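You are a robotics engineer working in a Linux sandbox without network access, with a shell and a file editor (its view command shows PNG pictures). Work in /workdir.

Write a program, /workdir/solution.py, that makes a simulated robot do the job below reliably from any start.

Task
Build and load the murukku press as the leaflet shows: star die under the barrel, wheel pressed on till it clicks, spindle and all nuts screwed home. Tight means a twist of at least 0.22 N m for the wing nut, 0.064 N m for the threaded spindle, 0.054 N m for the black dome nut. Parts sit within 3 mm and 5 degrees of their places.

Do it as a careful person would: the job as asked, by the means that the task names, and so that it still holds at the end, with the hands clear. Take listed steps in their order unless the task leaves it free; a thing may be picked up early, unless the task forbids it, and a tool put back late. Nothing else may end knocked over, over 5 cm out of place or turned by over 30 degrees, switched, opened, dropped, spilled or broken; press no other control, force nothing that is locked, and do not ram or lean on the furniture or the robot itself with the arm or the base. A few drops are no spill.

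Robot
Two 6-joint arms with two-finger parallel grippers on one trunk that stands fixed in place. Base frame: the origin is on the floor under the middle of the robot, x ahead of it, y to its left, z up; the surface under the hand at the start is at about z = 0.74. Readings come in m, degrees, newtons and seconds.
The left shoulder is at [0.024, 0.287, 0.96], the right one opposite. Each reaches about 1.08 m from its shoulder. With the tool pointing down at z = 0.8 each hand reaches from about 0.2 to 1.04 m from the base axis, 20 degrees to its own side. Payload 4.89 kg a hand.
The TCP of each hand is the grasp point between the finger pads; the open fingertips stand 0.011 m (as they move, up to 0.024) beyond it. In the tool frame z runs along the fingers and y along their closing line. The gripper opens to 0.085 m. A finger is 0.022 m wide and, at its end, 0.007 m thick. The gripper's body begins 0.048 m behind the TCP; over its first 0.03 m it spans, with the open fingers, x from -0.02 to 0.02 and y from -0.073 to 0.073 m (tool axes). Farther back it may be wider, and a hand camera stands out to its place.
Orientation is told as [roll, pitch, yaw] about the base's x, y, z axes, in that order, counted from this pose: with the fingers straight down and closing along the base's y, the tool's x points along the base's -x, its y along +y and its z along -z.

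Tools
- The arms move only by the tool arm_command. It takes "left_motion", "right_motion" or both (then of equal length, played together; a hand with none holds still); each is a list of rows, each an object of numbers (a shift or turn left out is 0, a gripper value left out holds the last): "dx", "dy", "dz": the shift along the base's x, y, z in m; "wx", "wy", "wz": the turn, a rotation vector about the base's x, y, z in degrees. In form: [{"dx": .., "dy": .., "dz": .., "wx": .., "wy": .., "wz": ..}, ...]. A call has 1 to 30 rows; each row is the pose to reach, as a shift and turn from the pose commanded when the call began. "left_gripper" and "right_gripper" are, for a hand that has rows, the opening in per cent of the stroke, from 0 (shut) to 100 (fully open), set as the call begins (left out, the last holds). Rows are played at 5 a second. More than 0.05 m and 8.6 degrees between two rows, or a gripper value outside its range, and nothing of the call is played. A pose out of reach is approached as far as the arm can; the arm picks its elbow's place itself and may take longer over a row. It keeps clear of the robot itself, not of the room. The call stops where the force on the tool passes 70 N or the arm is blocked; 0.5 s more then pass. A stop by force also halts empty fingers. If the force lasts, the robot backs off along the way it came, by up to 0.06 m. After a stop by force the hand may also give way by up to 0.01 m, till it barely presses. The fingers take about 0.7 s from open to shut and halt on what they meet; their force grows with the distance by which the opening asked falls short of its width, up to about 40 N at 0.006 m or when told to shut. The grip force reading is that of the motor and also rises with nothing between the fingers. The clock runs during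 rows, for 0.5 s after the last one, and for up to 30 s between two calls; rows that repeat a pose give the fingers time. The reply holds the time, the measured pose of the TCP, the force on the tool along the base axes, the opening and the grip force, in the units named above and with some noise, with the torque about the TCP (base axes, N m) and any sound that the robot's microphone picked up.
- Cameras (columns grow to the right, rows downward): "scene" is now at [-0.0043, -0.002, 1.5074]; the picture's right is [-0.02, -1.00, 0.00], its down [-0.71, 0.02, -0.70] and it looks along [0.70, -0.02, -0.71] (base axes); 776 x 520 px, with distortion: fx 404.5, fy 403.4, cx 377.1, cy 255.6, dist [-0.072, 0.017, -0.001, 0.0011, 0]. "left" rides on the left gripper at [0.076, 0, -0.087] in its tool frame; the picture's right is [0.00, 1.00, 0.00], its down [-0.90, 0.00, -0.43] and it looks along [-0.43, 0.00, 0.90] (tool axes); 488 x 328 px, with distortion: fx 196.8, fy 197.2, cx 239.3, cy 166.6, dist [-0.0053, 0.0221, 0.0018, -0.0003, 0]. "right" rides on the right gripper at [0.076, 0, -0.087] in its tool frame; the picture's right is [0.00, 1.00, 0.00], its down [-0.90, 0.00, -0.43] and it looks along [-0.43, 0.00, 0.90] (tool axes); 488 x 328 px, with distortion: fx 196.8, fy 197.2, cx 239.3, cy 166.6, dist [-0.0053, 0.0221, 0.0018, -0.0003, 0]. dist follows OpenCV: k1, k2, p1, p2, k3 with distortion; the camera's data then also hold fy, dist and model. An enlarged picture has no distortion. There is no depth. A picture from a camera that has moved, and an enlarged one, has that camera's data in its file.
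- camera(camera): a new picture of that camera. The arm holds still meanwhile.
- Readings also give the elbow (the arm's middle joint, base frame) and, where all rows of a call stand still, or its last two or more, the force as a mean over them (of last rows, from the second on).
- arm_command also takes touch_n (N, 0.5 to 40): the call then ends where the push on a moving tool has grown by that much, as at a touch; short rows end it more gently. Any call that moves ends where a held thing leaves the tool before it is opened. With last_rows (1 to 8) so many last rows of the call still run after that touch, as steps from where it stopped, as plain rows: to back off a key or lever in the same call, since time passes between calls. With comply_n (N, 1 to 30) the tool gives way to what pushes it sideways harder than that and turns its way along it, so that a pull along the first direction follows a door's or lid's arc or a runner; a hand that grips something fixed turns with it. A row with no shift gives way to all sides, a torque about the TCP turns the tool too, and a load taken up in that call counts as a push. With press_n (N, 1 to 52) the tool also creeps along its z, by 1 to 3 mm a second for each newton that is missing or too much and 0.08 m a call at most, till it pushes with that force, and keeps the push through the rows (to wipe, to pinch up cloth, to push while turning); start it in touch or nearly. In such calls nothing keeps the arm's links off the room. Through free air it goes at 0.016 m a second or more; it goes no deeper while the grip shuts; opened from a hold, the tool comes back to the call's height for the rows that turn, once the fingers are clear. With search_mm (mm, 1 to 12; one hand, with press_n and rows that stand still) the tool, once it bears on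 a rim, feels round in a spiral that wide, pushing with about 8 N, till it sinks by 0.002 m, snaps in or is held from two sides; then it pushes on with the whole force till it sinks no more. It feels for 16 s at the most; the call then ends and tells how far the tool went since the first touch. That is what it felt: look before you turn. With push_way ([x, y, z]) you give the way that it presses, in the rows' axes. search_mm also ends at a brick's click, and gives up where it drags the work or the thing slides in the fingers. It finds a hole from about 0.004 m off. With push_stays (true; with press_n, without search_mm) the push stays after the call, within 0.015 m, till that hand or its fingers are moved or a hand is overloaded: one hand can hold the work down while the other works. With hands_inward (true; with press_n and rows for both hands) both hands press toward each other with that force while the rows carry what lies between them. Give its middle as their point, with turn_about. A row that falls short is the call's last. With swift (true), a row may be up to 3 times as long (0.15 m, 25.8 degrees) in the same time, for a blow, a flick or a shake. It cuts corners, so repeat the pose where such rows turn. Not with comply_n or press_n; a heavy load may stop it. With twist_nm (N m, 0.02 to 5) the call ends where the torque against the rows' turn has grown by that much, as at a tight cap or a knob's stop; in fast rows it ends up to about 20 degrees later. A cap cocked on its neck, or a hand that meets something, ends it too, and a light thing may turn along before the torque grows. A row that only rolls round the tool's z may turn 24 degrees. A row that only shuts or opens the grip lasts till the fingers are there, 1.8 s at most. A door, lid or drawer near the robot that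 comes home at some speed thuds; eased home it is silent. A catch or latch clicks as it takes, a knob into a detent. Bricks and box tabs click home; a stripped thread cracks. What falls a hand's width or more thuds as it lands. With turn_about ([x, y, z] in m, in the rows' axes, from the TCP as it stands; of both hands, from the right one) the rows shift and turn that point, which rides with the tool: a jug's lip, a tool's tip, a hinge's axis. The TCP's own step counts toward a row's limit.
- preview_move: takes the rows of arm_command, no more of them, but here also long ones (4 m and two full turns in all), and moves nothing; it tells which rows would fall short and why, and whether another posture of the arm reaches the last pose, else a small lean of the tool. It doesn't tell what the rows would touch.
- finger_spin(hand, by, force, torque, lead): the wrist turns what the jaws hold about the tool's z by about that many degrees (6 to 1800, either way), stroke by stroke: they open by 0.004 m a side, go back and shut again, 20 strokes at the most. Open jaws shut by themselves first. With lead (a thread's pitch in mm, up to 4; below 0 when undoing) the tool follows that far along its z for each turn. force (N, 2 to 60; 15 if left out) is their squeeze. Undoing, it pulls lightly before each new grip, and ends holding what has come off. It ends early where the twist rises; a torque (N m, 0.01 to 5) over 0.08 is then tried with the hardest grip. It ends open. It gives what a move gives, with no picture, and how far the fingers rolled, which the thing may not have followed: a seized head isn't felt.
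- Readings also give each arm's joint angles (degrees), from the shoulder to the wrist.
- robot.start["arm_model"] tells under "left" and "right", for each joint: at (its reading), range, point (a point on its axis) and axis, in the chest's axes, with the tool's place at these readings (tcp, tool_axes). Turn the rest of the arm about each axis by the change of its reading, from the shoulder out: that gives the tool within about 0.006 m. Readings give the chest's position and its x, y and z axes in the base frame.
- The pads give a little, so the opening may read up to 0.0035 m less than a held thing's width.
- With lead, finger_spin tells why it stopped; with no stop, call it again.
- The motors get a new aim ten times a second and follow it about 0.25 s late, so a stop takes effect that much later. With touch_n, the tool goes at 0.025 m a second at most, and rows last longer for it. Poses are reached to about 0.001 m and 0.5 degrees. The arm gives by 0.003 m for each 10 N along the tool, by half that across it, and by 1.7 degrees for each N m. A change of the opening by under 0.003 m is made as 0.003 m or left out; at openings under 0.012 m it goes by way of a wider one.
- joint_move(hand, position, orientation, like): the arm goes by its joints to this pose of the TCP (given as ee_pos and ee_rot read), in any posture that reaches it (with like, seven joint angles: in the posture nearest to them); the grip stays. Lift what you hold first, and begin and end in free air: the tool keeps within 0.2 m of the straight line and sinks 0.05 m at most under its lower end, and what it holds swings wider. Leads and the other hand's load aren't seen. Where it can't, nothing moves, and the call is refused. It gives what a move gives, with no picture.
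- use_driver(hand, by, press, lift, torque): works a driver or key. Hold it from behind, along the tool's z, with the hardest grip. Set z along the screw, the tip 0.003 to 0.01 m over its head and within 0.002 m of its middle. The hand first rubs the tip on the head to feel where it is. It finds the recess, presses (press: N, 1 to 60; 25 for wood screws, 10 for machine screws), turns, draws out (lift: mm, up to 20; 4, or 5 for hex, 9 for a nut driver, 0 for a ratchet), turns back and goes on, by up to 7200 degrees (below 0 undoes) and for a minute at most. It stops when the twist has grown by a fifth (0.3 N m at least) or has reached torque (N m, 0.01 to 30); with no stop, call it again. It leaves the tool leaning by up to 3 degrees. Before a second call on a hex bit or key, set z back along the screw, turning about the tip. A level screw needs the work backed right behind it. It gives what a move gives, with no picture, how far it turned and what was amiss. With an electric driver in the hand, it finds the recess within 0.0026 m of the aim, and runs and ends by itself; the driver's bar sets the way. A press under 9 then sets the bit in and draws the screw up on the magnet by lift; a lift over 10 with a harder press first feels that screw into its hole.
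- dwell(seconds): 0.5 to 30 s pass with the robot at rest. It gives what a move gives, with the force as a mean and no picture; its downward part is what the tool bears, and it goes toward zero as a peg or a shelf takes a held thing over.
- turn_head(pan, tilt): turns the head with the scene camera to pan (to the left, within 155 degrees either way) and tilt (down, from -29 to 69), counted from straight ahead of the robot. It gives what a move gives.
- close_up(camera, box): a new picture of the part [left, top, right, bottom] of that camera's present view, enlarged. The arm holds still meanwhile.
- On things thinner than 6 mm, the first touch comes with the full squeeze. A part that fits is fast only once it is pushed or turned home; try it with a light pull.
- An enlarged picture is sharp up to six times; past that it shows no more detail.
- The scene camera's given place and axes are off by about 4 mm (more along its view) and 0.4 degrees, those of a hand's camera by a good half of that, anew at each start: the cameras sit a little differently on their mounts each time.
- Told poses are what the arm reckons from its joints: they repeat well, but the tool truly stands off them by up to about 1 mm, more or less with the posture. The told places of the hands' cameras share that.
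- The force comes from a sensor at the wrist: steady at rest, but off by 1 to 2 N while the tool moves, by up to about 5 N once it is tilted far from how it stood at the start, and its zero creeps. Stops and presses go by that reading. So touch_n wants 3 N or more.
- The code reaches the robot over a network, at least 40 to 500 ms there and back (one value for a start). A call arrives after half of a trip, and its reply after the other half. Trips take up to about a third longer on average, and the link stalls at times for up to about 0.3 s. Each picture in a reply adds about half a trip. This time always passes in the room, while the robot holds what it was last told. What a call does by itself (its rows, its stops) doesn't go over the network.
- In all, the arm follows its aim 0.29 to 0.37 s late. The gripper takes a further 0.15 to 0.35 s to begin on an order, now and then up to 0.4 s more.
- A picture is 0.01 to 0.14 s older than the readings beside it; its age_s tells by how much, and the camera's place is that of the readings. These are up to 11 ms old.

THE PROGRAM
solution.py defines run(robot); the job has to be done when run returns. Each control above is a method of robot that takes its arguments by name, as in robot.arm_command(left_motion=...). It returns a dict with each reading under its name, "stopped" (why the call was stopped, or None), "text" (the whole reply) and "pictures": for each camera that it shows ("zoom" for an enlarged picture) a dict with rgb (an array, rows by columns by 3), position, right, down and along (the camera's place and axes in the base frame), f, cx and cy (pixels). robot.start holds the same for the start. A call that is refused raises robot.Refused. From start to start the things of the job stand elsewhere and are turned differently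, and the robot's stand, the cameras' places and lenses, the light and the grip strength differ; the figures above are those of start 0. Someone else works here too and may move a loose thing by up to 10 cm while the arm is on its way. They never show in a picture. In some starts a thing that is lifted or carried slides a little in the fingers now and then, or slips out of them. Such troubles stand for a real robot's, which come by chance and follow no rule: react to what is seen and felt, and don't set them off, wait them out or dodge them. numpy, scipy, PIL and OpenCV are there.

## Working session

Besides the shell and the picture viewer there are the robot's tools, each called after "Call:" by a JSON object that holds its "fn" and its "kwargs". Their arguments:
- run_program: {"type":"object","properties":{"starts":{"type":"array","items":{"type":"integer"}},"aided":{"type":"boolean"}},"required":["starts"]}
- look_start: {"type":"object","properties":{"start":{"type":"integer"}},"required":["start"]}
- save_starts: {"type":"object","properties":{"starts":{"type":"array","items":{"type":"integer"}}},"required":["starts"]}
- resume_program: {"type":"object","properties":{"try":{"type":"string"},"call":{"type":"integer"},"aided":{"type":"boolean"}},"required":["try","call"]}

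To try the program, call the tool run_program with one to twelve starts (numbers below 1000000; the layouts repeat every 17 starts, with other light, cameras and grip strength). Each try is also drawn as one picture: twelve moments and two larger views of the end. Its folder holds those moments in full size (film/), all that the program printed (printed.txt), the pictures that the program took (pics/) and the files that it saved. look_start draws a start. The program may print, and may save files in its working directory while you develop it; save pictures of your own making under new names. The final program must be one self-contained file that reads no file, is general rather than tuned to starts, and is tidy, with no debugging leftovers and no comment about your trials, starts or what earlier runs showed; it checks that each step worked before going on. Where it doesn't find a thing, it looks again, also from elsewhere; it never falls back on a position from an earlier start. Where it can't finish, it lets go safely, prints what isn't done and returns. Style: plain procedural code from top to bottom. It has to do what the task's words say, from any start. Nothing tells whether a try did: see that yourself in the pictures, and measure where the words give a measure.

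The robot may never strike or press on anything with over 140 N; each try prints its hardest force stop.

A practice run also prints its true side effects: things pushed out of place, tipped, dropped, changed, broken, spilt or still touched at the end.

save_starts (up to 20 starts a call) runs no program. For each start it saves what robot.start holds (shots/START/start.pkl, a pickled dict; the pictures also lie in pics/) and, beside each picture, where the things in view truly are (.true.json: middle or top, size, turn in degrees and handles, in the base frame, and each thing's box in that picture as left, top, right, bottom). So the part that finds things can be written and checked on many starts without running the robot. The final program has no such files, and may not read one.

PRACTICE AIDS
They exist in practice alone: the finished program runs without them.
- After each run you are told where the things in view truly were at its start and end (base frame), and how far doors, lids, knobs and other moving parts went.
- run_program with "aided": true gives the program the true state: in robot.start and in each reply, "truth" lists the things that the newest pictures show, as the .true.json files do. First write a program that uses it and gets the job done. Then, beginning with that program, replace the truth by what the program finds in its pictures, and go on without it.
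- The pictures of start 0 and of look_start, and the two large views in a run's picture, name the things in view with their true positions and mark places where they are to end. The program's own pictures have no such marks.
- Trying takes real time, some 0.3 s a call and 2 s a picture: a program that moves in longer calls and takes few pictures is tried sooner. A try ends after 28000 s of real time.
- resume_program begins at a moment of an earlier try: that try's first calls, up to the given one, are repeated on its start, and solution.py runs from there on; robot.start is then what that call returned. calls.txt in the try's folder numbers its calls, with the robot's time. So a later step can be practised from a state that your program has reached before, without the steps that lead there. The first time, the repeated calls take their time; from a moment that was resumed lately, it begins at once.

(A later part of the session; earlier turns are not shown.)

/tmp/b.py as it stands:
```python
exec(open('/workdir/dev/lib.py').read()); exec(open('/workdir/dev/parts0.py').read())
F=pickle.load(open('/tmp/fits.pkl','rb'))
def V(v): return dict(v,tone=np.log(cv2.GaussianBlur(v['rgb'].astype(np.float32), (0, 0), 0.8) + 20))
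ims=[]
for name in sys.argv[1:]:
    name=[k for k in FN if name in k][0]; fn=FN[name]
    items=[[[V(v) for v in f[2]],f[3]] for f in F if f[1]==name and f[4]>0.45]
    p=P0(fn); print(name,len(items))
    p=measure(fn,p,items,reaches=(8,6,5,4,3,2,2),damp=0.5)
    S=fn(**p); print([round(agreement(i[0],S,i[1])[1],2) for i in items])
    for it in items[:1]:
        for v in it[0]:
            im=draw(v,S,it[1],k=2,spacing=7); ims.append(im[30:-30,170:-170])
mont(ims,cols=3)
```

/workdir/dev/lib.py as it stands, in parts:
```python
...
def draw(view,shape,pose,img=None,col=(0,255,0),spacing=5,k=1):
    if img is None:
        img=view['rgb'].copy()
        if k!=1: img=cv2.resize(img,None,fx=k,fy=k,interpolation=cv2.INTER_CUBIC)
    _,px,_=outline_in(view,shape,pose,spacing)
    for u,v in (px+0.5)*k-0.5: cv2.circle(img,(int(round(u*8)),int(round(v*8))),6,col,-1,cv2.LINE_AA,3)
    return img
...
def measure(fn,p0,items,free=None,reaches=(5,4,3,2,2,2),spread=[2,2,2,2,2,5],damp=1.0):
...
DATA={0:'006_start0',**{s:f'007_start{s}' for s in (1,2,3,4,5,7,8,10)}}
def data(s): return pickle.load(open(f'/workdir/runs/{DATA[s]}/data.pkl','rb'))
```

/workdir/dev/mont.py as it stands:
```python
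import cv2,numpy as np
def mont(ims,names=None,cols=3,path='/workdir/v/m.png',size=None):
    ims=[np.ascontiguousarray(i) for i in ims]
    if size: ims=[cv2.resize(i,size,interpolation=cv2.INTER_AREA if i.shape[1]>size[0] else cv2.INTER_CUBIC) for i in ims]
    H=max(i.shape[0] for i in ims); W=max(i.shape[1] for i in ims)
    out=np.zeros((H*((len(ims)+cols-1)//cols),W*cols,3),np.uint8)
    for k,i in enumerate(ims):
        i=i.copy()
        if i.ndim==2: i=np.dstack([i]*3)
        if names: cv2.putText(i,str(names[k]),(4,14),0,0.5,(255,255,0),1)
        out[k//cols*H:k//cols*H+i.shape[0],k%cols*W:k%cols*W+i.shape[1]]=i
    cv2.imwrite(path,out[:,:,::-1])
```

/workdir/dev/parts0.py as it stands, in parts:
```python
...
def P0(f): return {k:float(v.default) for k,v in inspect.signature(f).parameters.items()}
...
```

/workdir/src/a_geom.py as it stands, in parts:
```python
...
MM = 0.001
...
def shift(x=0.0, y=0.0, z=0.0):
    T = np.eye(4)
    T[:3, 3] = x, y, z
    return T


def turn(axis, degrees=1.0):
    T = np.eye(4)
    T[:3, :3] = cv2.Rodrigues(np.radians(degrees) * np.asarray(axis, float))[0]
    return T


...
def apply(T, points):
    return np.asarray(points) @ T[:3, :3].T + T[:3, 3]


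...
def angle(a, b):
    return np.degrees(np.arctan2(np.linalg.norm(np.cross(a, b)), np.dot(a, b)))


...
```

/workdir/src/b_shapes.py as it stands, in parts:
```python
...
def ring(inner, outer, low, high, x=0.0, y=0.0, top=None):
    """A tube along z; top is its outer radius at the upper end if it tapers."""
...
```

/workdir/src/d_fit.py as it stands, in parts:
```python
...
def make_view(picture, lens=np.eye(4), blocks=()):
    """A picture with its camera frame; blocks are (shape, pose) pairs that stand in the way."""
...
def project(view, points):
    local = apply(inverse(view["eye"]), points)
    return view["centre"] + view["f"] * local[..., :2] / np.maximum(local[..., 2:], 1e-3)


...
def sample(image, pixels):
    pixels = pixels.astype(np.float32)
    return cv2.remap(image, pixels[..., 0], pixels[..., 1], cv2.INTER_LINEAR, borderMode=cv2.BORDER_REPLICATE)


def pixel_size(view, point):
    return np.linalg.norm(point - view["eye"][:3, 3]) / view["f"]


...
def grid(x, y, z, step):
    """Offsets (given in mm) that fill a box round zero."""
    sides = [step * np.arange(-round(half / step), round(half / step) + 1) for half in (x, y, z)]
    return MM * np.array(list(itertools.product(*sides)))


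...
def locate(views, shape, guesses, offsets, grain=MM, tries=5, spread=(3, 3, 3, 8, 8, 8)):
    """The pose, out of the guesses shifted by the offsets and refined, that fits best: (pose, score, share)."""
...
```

View /workdir/v/m.png

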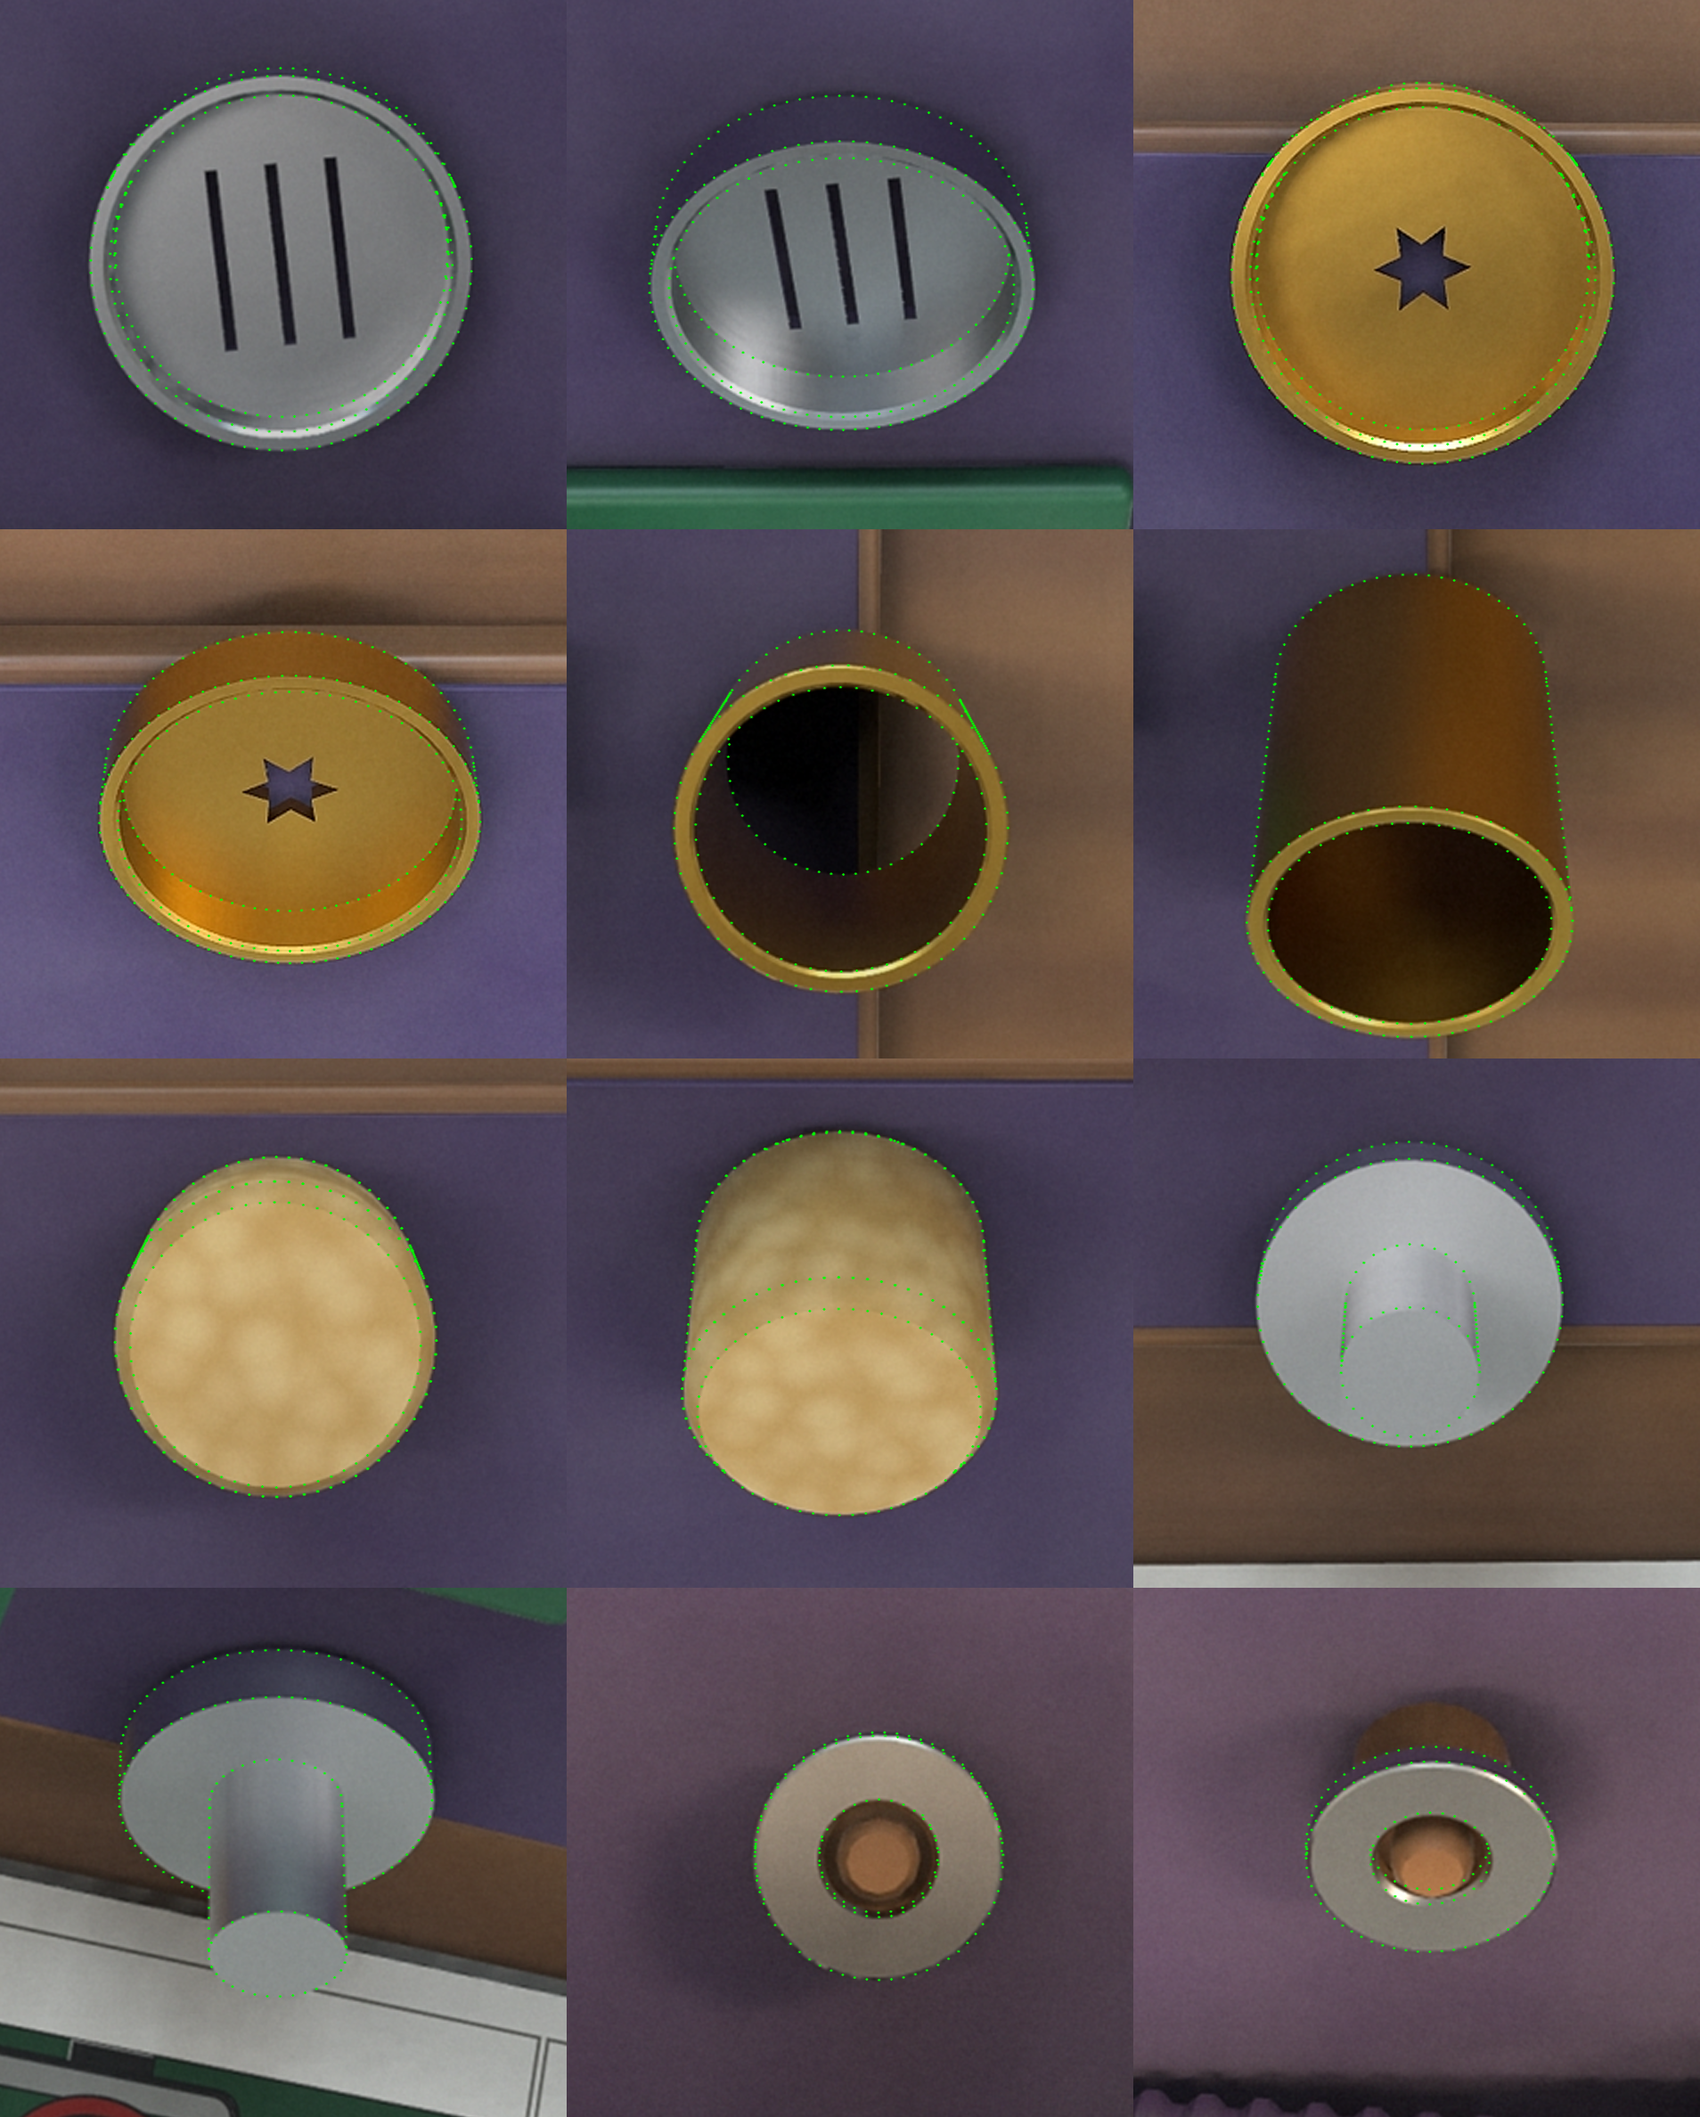

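```bash
cd /workdir && sed -i 's/im=draw(v,S,it\[1\],k=2,spacing=7); ims.append(im\[30:-30,170:-170\])/im=draw(v,S,it[1],k=1.3,spacing=6); ims.append(im[:,90:-90])/; s/mont(ims,cols=3)/mont(ims,cols=4)/; s/round(agreement(i\[0\],S,i\[1\])\[1\],2)/round(float(agreement(i[0],S,i[1])[1]),2)/' /tmp/b.py && python3 /tmp/b.py sleeve bridge wing spindle wheel pan
```

```text
pillar sleeve 7
{'ri': 4.33, 'ro': 7.93, 'h': 83.12}
[0.79, 0.79, 0.66, 0.68, 0.69, 0.69, 0.66]
green bridge bar 7
{'x': 15.01, 'y': 72.8, 't': 12.09, 'bi': 6.07, 'bo': 13.52, 'bh': 21.95, 'hole': 4.31, 'hy': 57.77}
[0.85, 0.87, 0.83, 0.84, 0.75, 0.77, 0.85]
wing nut 12
{'ri': 4.42, 'ro': 8.28, 'h': 11.77, 't': 1.68, 'z0': 2.47, 'r1': 15.86, 'z1': 7.01, 'r2': 18.24, 'z2': 16.48, 'r3': 17.1, 'z3': 18.75, 'r4': 12.8, 'z4': 19.59, 'r5': 10.61, 'z5': 18.83, 'r6': 7.0}
[0.76, 0.76, 0.69, 0.68, 0.68, 0.66, 0.65, 0.64, 0.57, 0.67, 0.71, 0.63]
threaded spindle 2
{'r': 5.19, 'c0': 58.66, 'c1': 71.05, 'rc': 12.67, 'rs': 4.34, 's1': 89.56, 'rt': 2.97, 'h': 96.44}
[0.58, 0.65]
red hand wheel 7
{'ri': 30.75, 'ro': 38.87, 't': 6.63, 'hi': 5.05, 'ho': 11.0, 'h': 16.7, 'w': 4.11, 's0': 1.12, 's1': 5.63}
[0.87, 0.71, 0.8, 0.85, 0.78, 0.84, 0.73]
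catch pan 7
{'x': 49.72, 'y': 51.59, 'r': 9.02, 'h': 12.62, 't0': 50.88, 't1': 56.74, 'tw': 15.81, 'th': 30.13, 'tl': 9.64}
[0.87, 0.51, 0.64, 0.75, 0.63, 0.79, 0.9]
```

View /workdir/v/m.png

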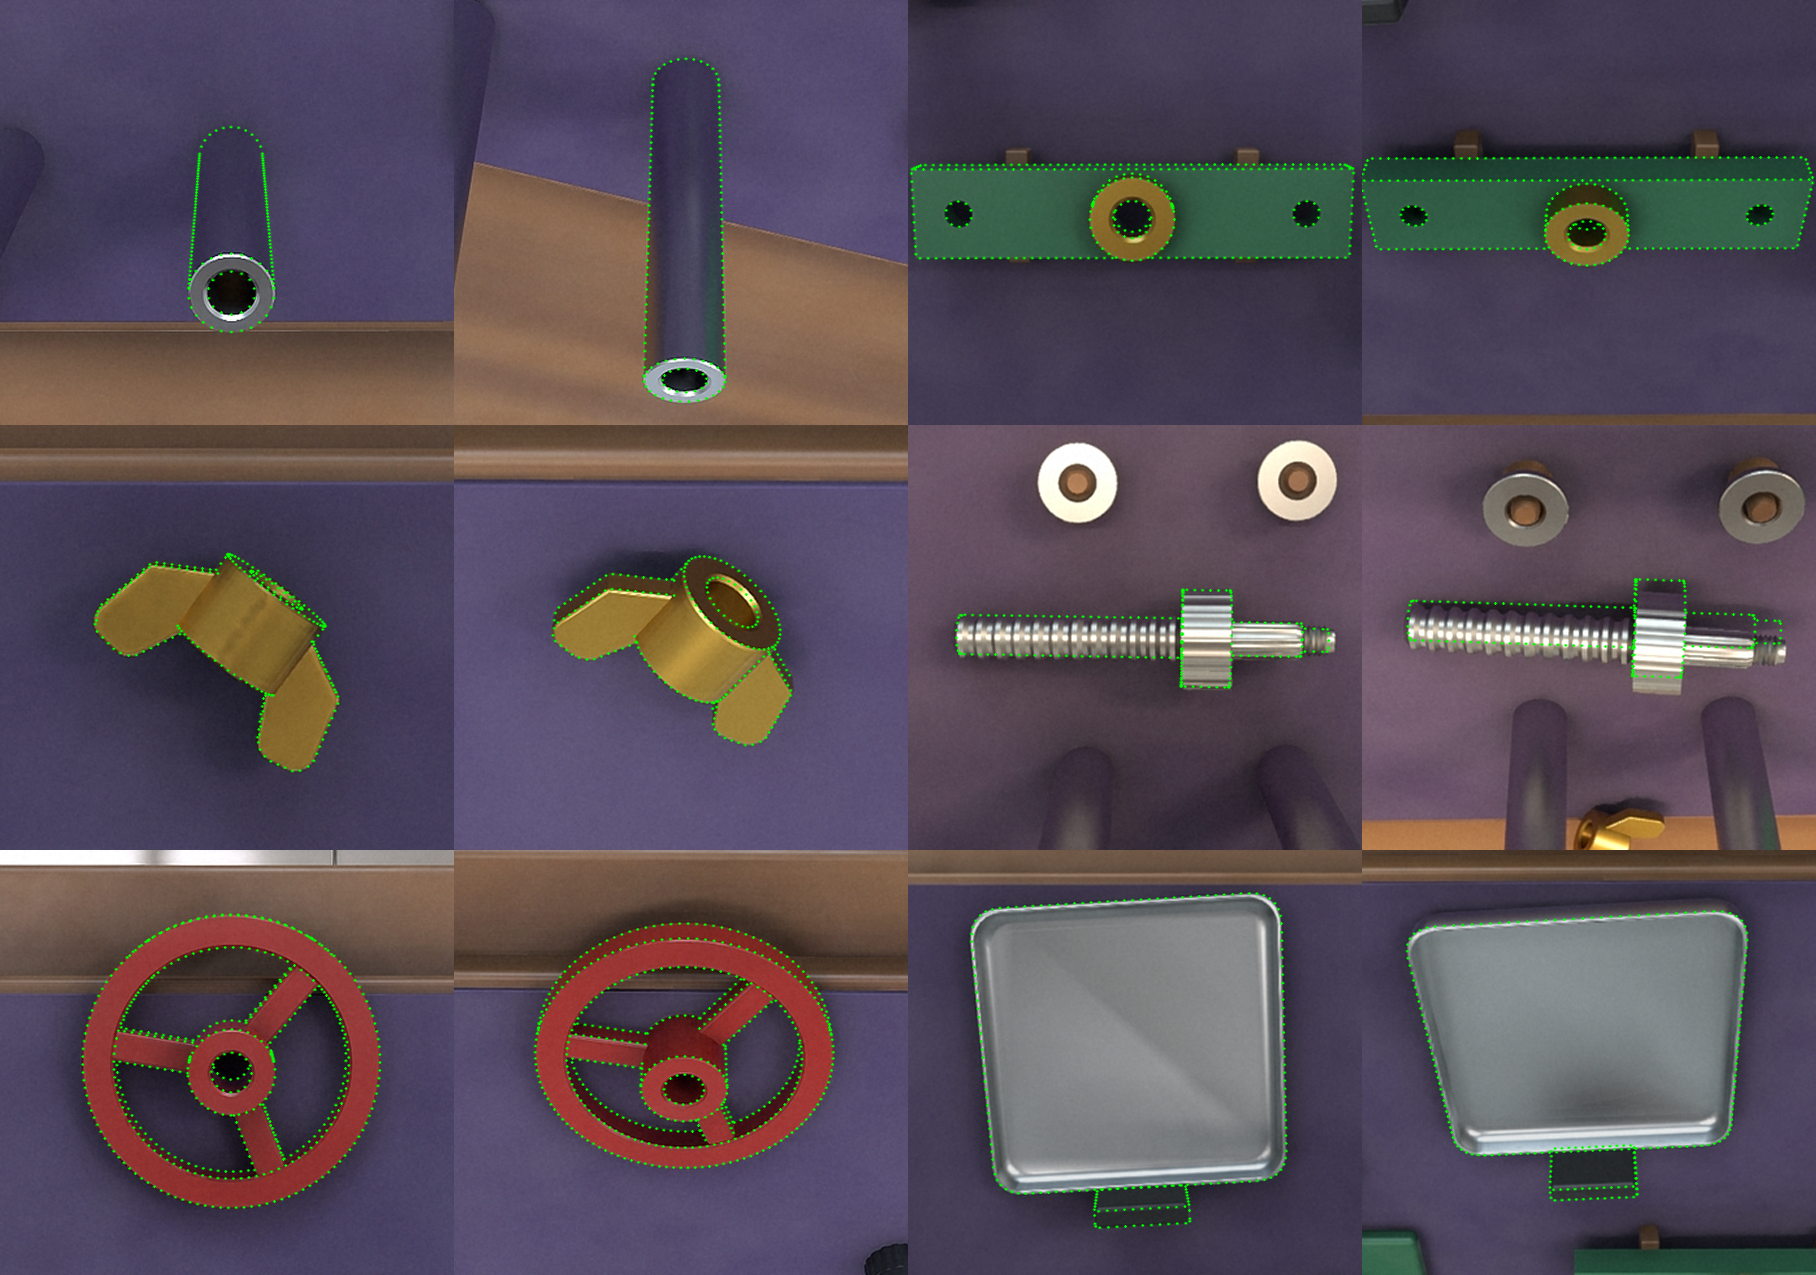

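```bash
cd /workdir && cat > /tmp/c.py <<'E'
exec(open('/workdir/dev/lib.py').read()); exec(open('/workdir/dev/parts0.py').read())
F=pickle.load(open('/tmp/fits.pkl','rb'))
ims=[v['rgb'][:,40:-40] for f in F if 'spindle' in f[1] for v in f[2]]
mont(ims[:2]+ims[4:],cols=4)
E
python3 /tmp/c.py
```

```text
(no output)
```

View /workdir/v/m.png

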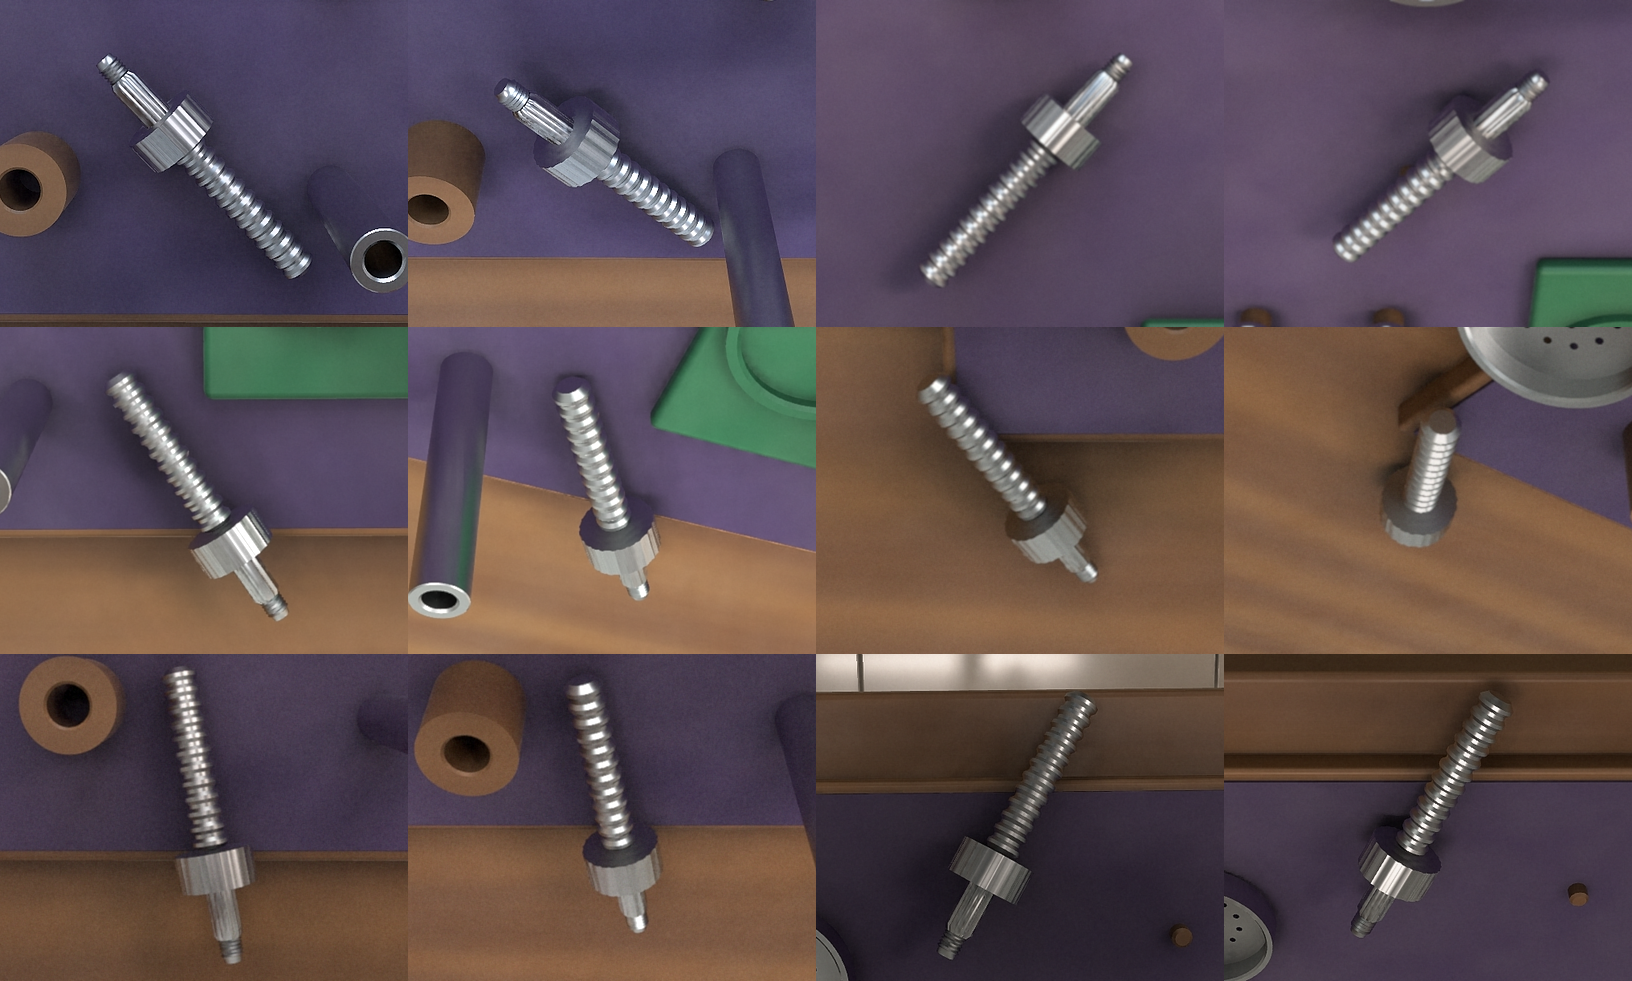

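```bash
cd /workdir && cat > /tmp/c.py <<'E'
exec(open('/workdir/dev/lib.py').read()); exec(open('/workdir/dev/parts0.py').read())
F=pickle.load(open('/tmp/fits.pkl','rb'))
def spindle(r=5.2,c0=59,c1=71.5,rc=12.7,rs=4.5,s1=90,rt=3.2,h=97.3,z0=0.8): return [ring(0,r,z0,c0),ring(0,rc,c0,c1),ring(0,rs,c1,s1),ring(0,rt,s1,h)]
def V(v,P,mm):
    t=np.log(cv2.GaussianBlur(v['rgb'].astype(np.float32), (0, 0), 0.8) + 20)
    if mm:
        n=int(mm*MM/pixel_size(v,P))|1
        t=cv2.morphologyEx(t,cv2.MORPH_CLOSE,cv2.getStructuringElement(cv2.MORPH_ELLIPSE,(n,n)))
        t=cv2.GaussianBlur(t,(0,0),1.0)
    return dict(v,tone=t)
p=P0(spindle)
for mm in (5,5,5):
  ims=[]; items=[]
  for f in F:
    if 'spindle' not in f[1]: continue
    t=f[5]; vs=[V(v,np.array(t['centre']),mm) for v in f[2]]; S=spindle(**p)
    G=[shift(*t['centre'])@turn(Z,a)@turn(X,90+b)@shift(z=-0.049) for a in range(0,360,8) for b in (-14,-7,0,7,14)]
    P,sc,sh=locate(vs,S,G,grid(8,8,8,1),tries=8)
    print(mm,f[0],t['tilt'],round(angle(P[:3,2],Z),1),((apply(P,[0,0,.049])-t['centre'])*1000).round(1),round(sc),round(sh,2))
    items.append([vs,P])
    for v in vs: ims.append(draw(v,S,P,img=np.clip(np.exp(v['tone'])-20,0,255).astype(np.uint8))[:,40:-40])
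  p=measure(spindle,p,items,reaches=(5,4,3,3),damp=0.5)
mont(ims[:12],cols=4)
E
python3 /tmp/c.py
```

```text
5 0 83 83.4 [-0.3 -0.8  1.9] -52 0.33
5 2 83 86.9 [-1.3  1.8  2.3] -40 0.35
5 4 91 91.3 [0.2 2.4 0.2] -96 0.28
5 5 83 89.8 [-0.3  0.6  2.3] -28 0.36
5 7 97 104.6 [0.8 0.8 0.4] -33 0.35
5 8 83 83.9 [1.5 0.1 2.1] -80 0.29
5 10 76 80.1 [ 0.  -0.4  0.4] -1 0.4
{'r': 4.76, 'c0': 59.28, 'c1': 71.54, 'rc': 12.47, 'rs': 4.25, 's1': 89.08, 'rt': 2.7, 'h': 97.18, 'z0': 0.99}
5 0 83 83.4 [ 0.2 -0.9  2. ] -4 0.39
5 2 83 84.7 [-0.   2.   1.2] 18 0.42
5 4 91 91.2 [0.3 2.5 0.6] -27 0.36
5 5 83 82.3 [1.8 0.4 0.5] -15 0.38
5 7 97 97.2 [ 1.   1.3 -0.5] -41 0.34
5 8 83 83.9 [1.4 0.1 2.3] -40 0.34
5 10 76 79.7 [-0.1 -0.2  1. ] 36 0.45
{'r': 4.22, 'c0': 59.36, 'c1': 71.52, 'rc': 12.28, 'rs': 4.17, 's1': 88.82, 'rt': 2.35, 'h': 97.03, 'z0': 1.18}
5 0 83 83.8 [ 0.2 -0.7  2.7] 87 0.52
5 2 83 84.9 [-0.3  2.   1.6] 107 0.55
5 4 91 95.1 [-0.4  1.2  3. ] 34 0.45
5 5 83 82.9 [1.4 0.4 0.9] 78 0.51
5 7 97 103.5 [-0.6  0.   2.7] -22 0.37
5 8 83 83.7 [ 1.2 -0.   2.7] -2 0.4
5 10 76 80.7 [-0.5  0.   2. ] 41 0.46
{'r': 4.08, 'c0': 59.33, 'c1': 71.49, 'rc': 12.15, 'rs': 4.17, 's1': 88.73, 'rt': 2.28, 'h': 96.98, 'z0': 1.22}
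```

View /workdir/v/m.png

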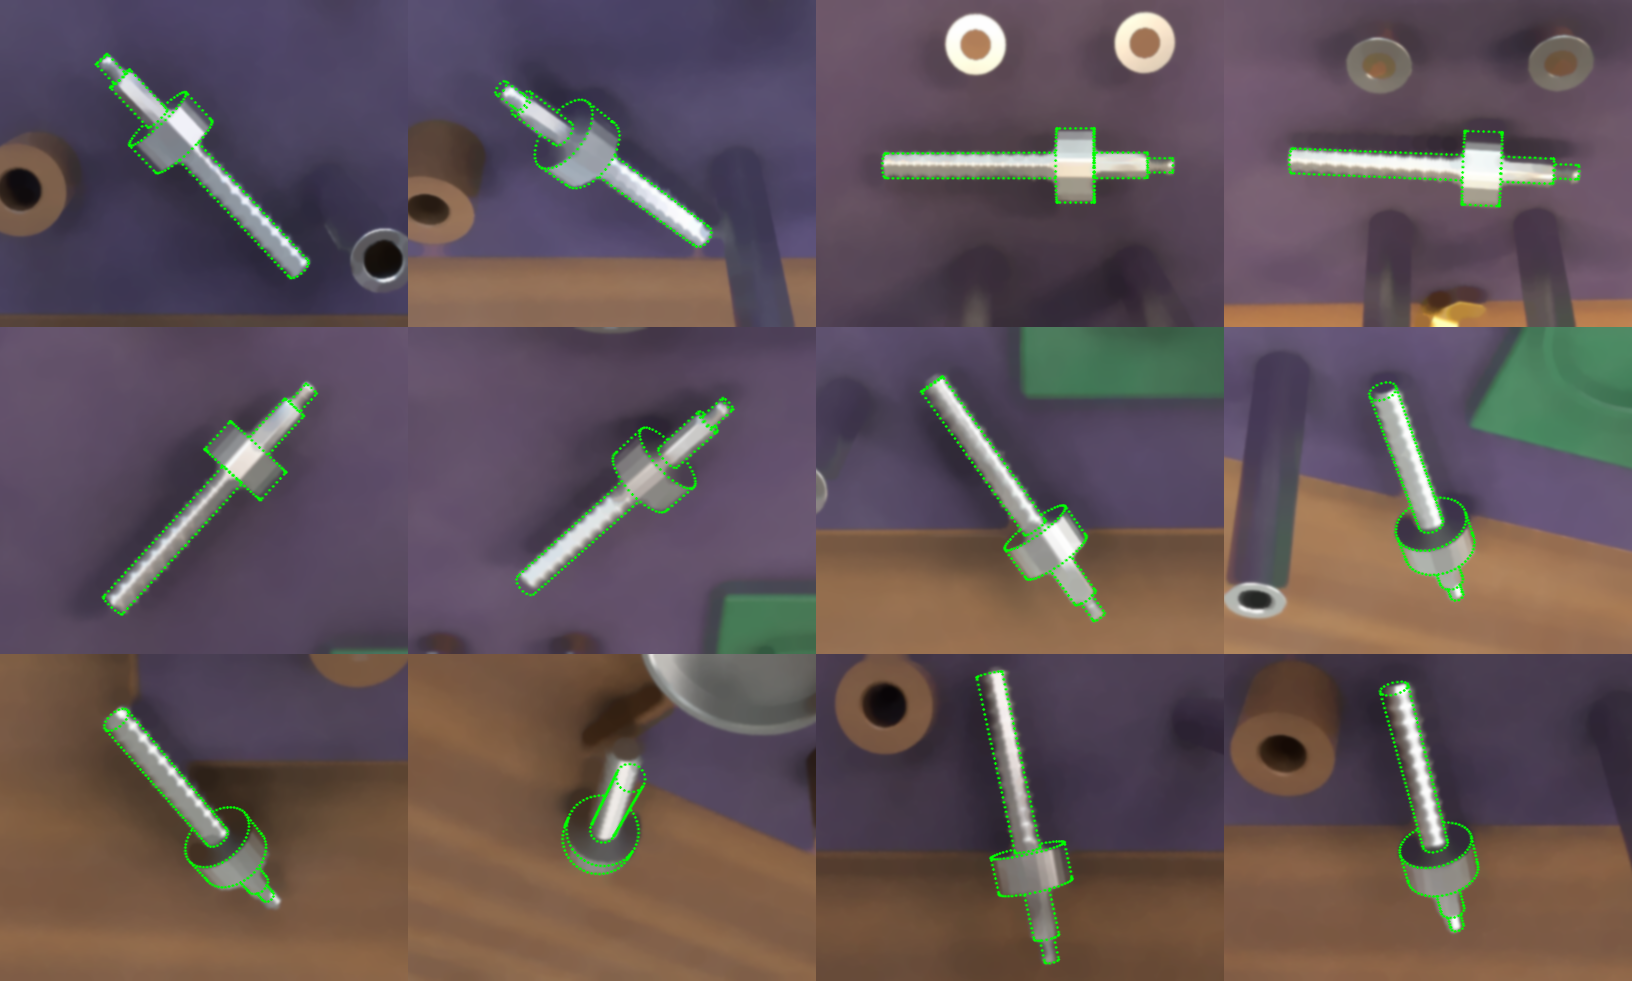

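```bash
cd /workdir
cat > /tmp/c.py <<'E'
exec(open('/workdir/dev/lib.py').read())
ims=[]
for s in (2,4,7,10):
    d=data(s); B=d['B']
    xs=np.arange(230,-290,-1.25); ys=np.arange(560,-560,-1.25)
    P=np.stack(np.broadcast_arrays(xs[:,None],ys[None,:],0*xs[:,None]),-1)*MM+B
    im=np.zeros(P.shape,np.uint8); best=np.full(P.shape[:2],-1e9)
    for k in d:
        if 'survey' in k:
            v=make_view(d[k]); px=project(v,P); h,w=v['rgb'].shape[:2]
            m=np.minimum(np.minimum(px[...,0],w-1-px[...,0]),np.minimum(px[...,1],h-1-px[...,1]))
            u=(m>0)&(m>best); im[u]=sample(v['rgb'],px)[u]; best[u]=m[u]
    ims.append(im)
mont(ims,cols=2)
E
python3 /tmp/c.py
```

```text
(no output)
```

View /workdir/v/m.png

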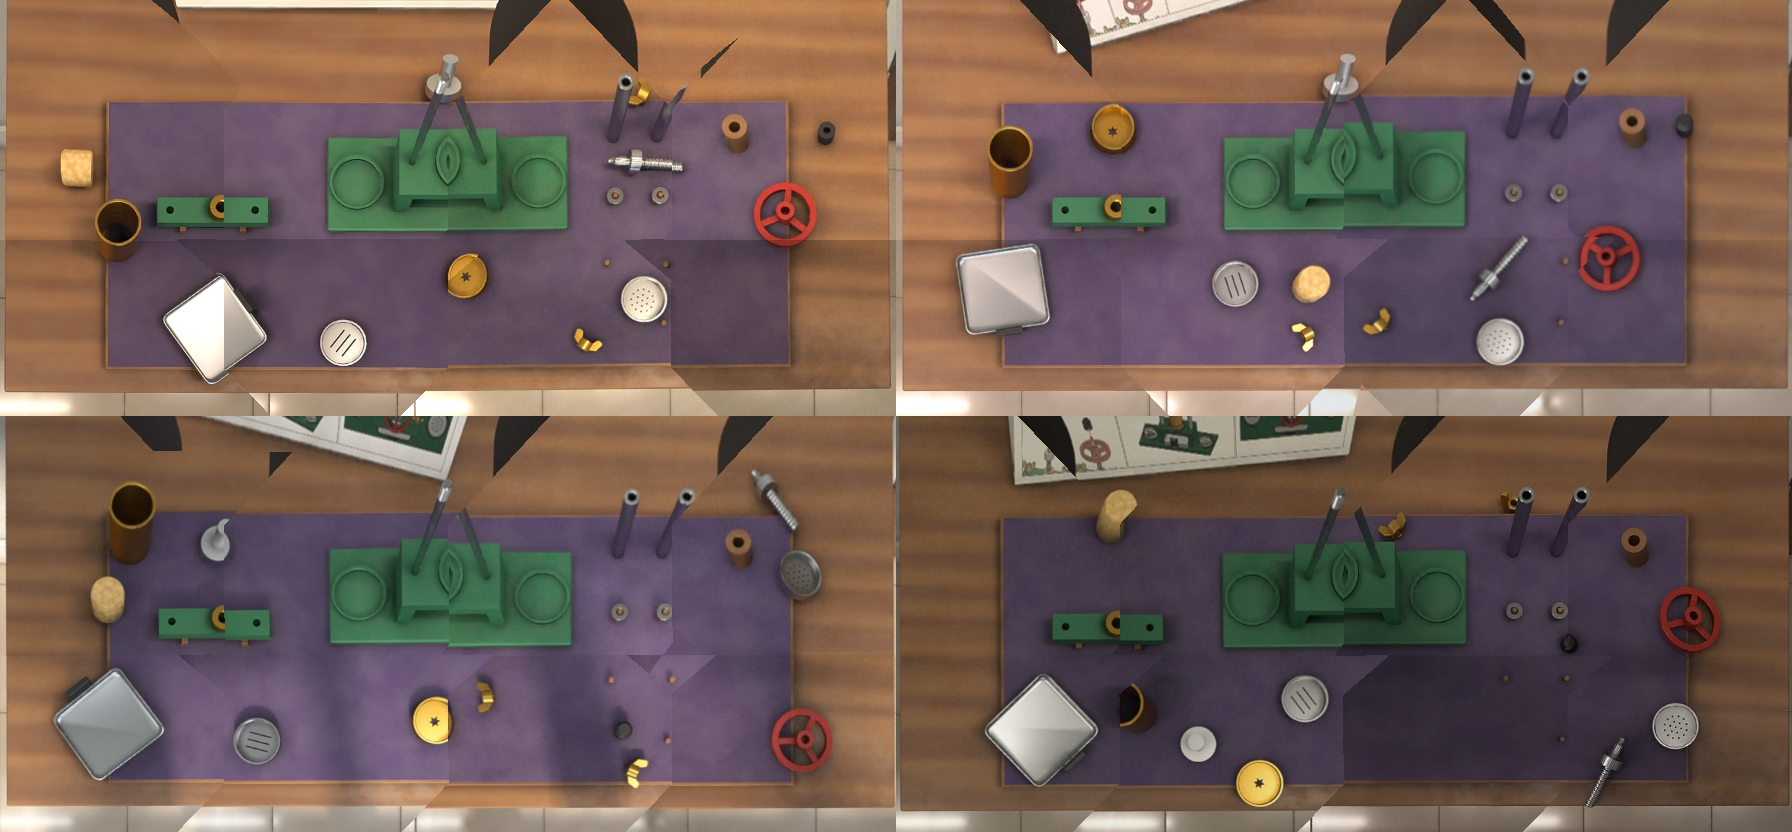

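```bash
cd /workdir && cat > /tmp/c.py <<'E'
exec(open('/workdir/dev/lib.py').read())
R={}
def feat(t): return np.stack([t[...,0]-t[...,1],t[...,2]-t[...,1],t[...,1]],-1)
for s in DATA:
    d=data(s); B=d['B']
    for k in d:
        if 'survey' in k or k.startswith('scene'):
            v=make_view(d[k]); h,w=v['rgb'].shape[:2]; v['tone']=np.log(cv2.GaussianBlur(v['rgb'].astype(np.float32),(0,0),1)+4)
            def px(P):
                p=project(v,P); p=p[(p[:,0]>2)&(p[:,0]<w-3)&(p[:,1]>2)&(p[:,1]<h-3)]
                return feat(sample(v['tone'],p[None])[0]) if len(p)>0.8*len(P) or len(p)>30 else None
            mat=px(B+[-.06,0,0]+grid(160,420,0,10))
            if mat is None: continue
            m=np.median(mat,0); R.setdefault('mat',[]).append(mat-m); R.setdefault('abs',[]).append(m[None])
            wd=px(np.r_[B+[-.05,.49,-.012]+grid(150,40,0,10),B+[-.05,-.49,-.012]+grid(150,40,0,10),B+[.15,-.25,-.012]+grid(30,200,0,10)])
            if wd is not None: R.setdefault('wood',[]).append(wd-m)
            g=px(B+[0,.115,.008]+grid(30,30,0,5))
            if g is not None: R.setdefault('green',[]).append(g-m)
            if 'survey' not in k: continue
            for t in d['things']:
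                r={'catch pan':35,'wing nut':4,'threaded spindle':3,'pillar sleeve':3,'thick washer':6,'piston':12,'red hand wheel':7,'green bridge bar':8,'dough log':10}.get(t['name'],15)
                f=px(np.array(t['centre'])+grid(r,r,0,r/2))
                if f is not None: R.setdefault(t['name'],[]).append(f-m)
for k,v in R.items():
    q=np.percentile(np.concatenate(v),[3,15,50,85,97],axis=0).round(2); print(f'{k:18}','rg',q[:,0],'bg',q[:,1],'l',q[:,2])
E
python3 /tmp/c.py
```

```text
mat                rg [-0.73 -0.6   0.    0.02  0.11] bg [-0.63 -0.55  0.    0.03  0.06] l [-0.44 -0.15  0.    0.22  0.57]
abs                rg [0.11 0.14 0.17 0.21 0.22] bg [0.17 0.22 0.25 0.28 0.3 ] l [4.07 4.19 4.36 4.5  4.62]
wood               rg [-0.17  0.09  0.14  0.16  0.19] bg [-0.67 -0.61 -0.57 -0.46 -0.2 ] l [-0.53  0.1   0.27  0.38  0.56]
green              rg [-0.78 -0.7  -0.66 -0.62 -0.59] bg [-0.62 -0.59 -0.57 -0.55 -0.53] l [-0.15  0.08  0.26  0.36  0.41]
catch pan          rg [-0.21 -0.19 -0.14 -0.13 -0.11] bg [-0.3  -0.28 -0.27 -0.26 -0.19] l [0.33 0.56 0.84 1.17 1.24]
brass barrel       rg [-0.11  0.06  0.24  0.36  0.43] bg [-1.31 -1.14 -0.88 -0.36 -0.05] l [-1.91 -1.35 -0.58  0.36  0.83]
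dough log          rg [-0.08 -0.    0.03  0.06  0.07] bg [-0.76 -0.73 -0.69 -0.65 -0.6 ] l [0.49 0.68 0.85 0.91 0.97]
piston             rg [-0.19 -0.16 -0.14 -0.11  0.12] bg [-0.52 -0.3  -0.27 -0.24 -0.21] l [0.14 0.34 0.63 0.98 1.18]
green bridge bar   rg [-0.56 -0.24  0.07  0.11  0.13] bg [-1.39 -1.2  -1.08 -0.93 -0.65] l [-1.39 -1.01  0.07  0.37  0.45]
spare steel die    rg [-0.18 -0.16 -0.14 -0.13 -0.1 ] bg [-0.32 -0.29 -0.28 -0.26 -0.25] l [0.05 0.32 0.6  0.97 1.09]
pillar sleeve      rg [-0.1  -0.04  0.    0.03  0.07] bg [-0.18 -0.05  0.03  0.08  0.1 ] l [-0.48 -0.42 -0.34 -0.23 -0.05]
thick washer       rg [-0.14 -0.12 -0.08  0.04  0.11] bg [-0.52 -0.43 -0.31 -0.25 -0.15] l [-0.21  0.    0.23  0.38  0.49]
wing nut           rg [-0.16 -0.03  0.08  0.16  0.3 ] bg [-1.44 -1.17 -1.   -0.48 -0.06] l [-0.81 -0.41  0.35  0.8   0.96]
threaded spindle   rg [-0.19 -0.18 -0.15 -0.11 -0.03] bg [-0.31 -0.29 -0.26 -0.2  -0.06] l [-0.44  0.09  0.59  0.79  0.93]
red hand wheel     rg [0.52 0.68 0.8  1.12 1.34] bg [-0.58 -0.41 -0.36 -0.28 -0.08] l [-1.91 -1.41 -0.45 -0.17 -0.06]
brass star die     rg [-0.16 -0.08  0.1   0.14  0.21] bg [-1.34 -1.19 -1.12 -0.69 -0.38] l [-0.13  0.25  0.57  0.94  1.19]
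```

```bash
cd /workdir && cat > /tmp/c.py <<'E'
exec(open('/workdir/dev/lib.py').read())
ims=[]
for s in (1,4,7):
    d=data(s); ims.append(cv2.resize(d['leaflet']['rgb'],(488,327),interpolation=cv2.INTER_AREA))
d=data(1)
ims+=[d[k]['rgb'] for k in d if 'barrel' in k]
d=data(2)
ims+=[d[k]['rgb'] for k in d if 'dough' in k][:1]
mont(ims,cols=3)
E
python3 /tmp/c.py
```

```text
(no output)
```

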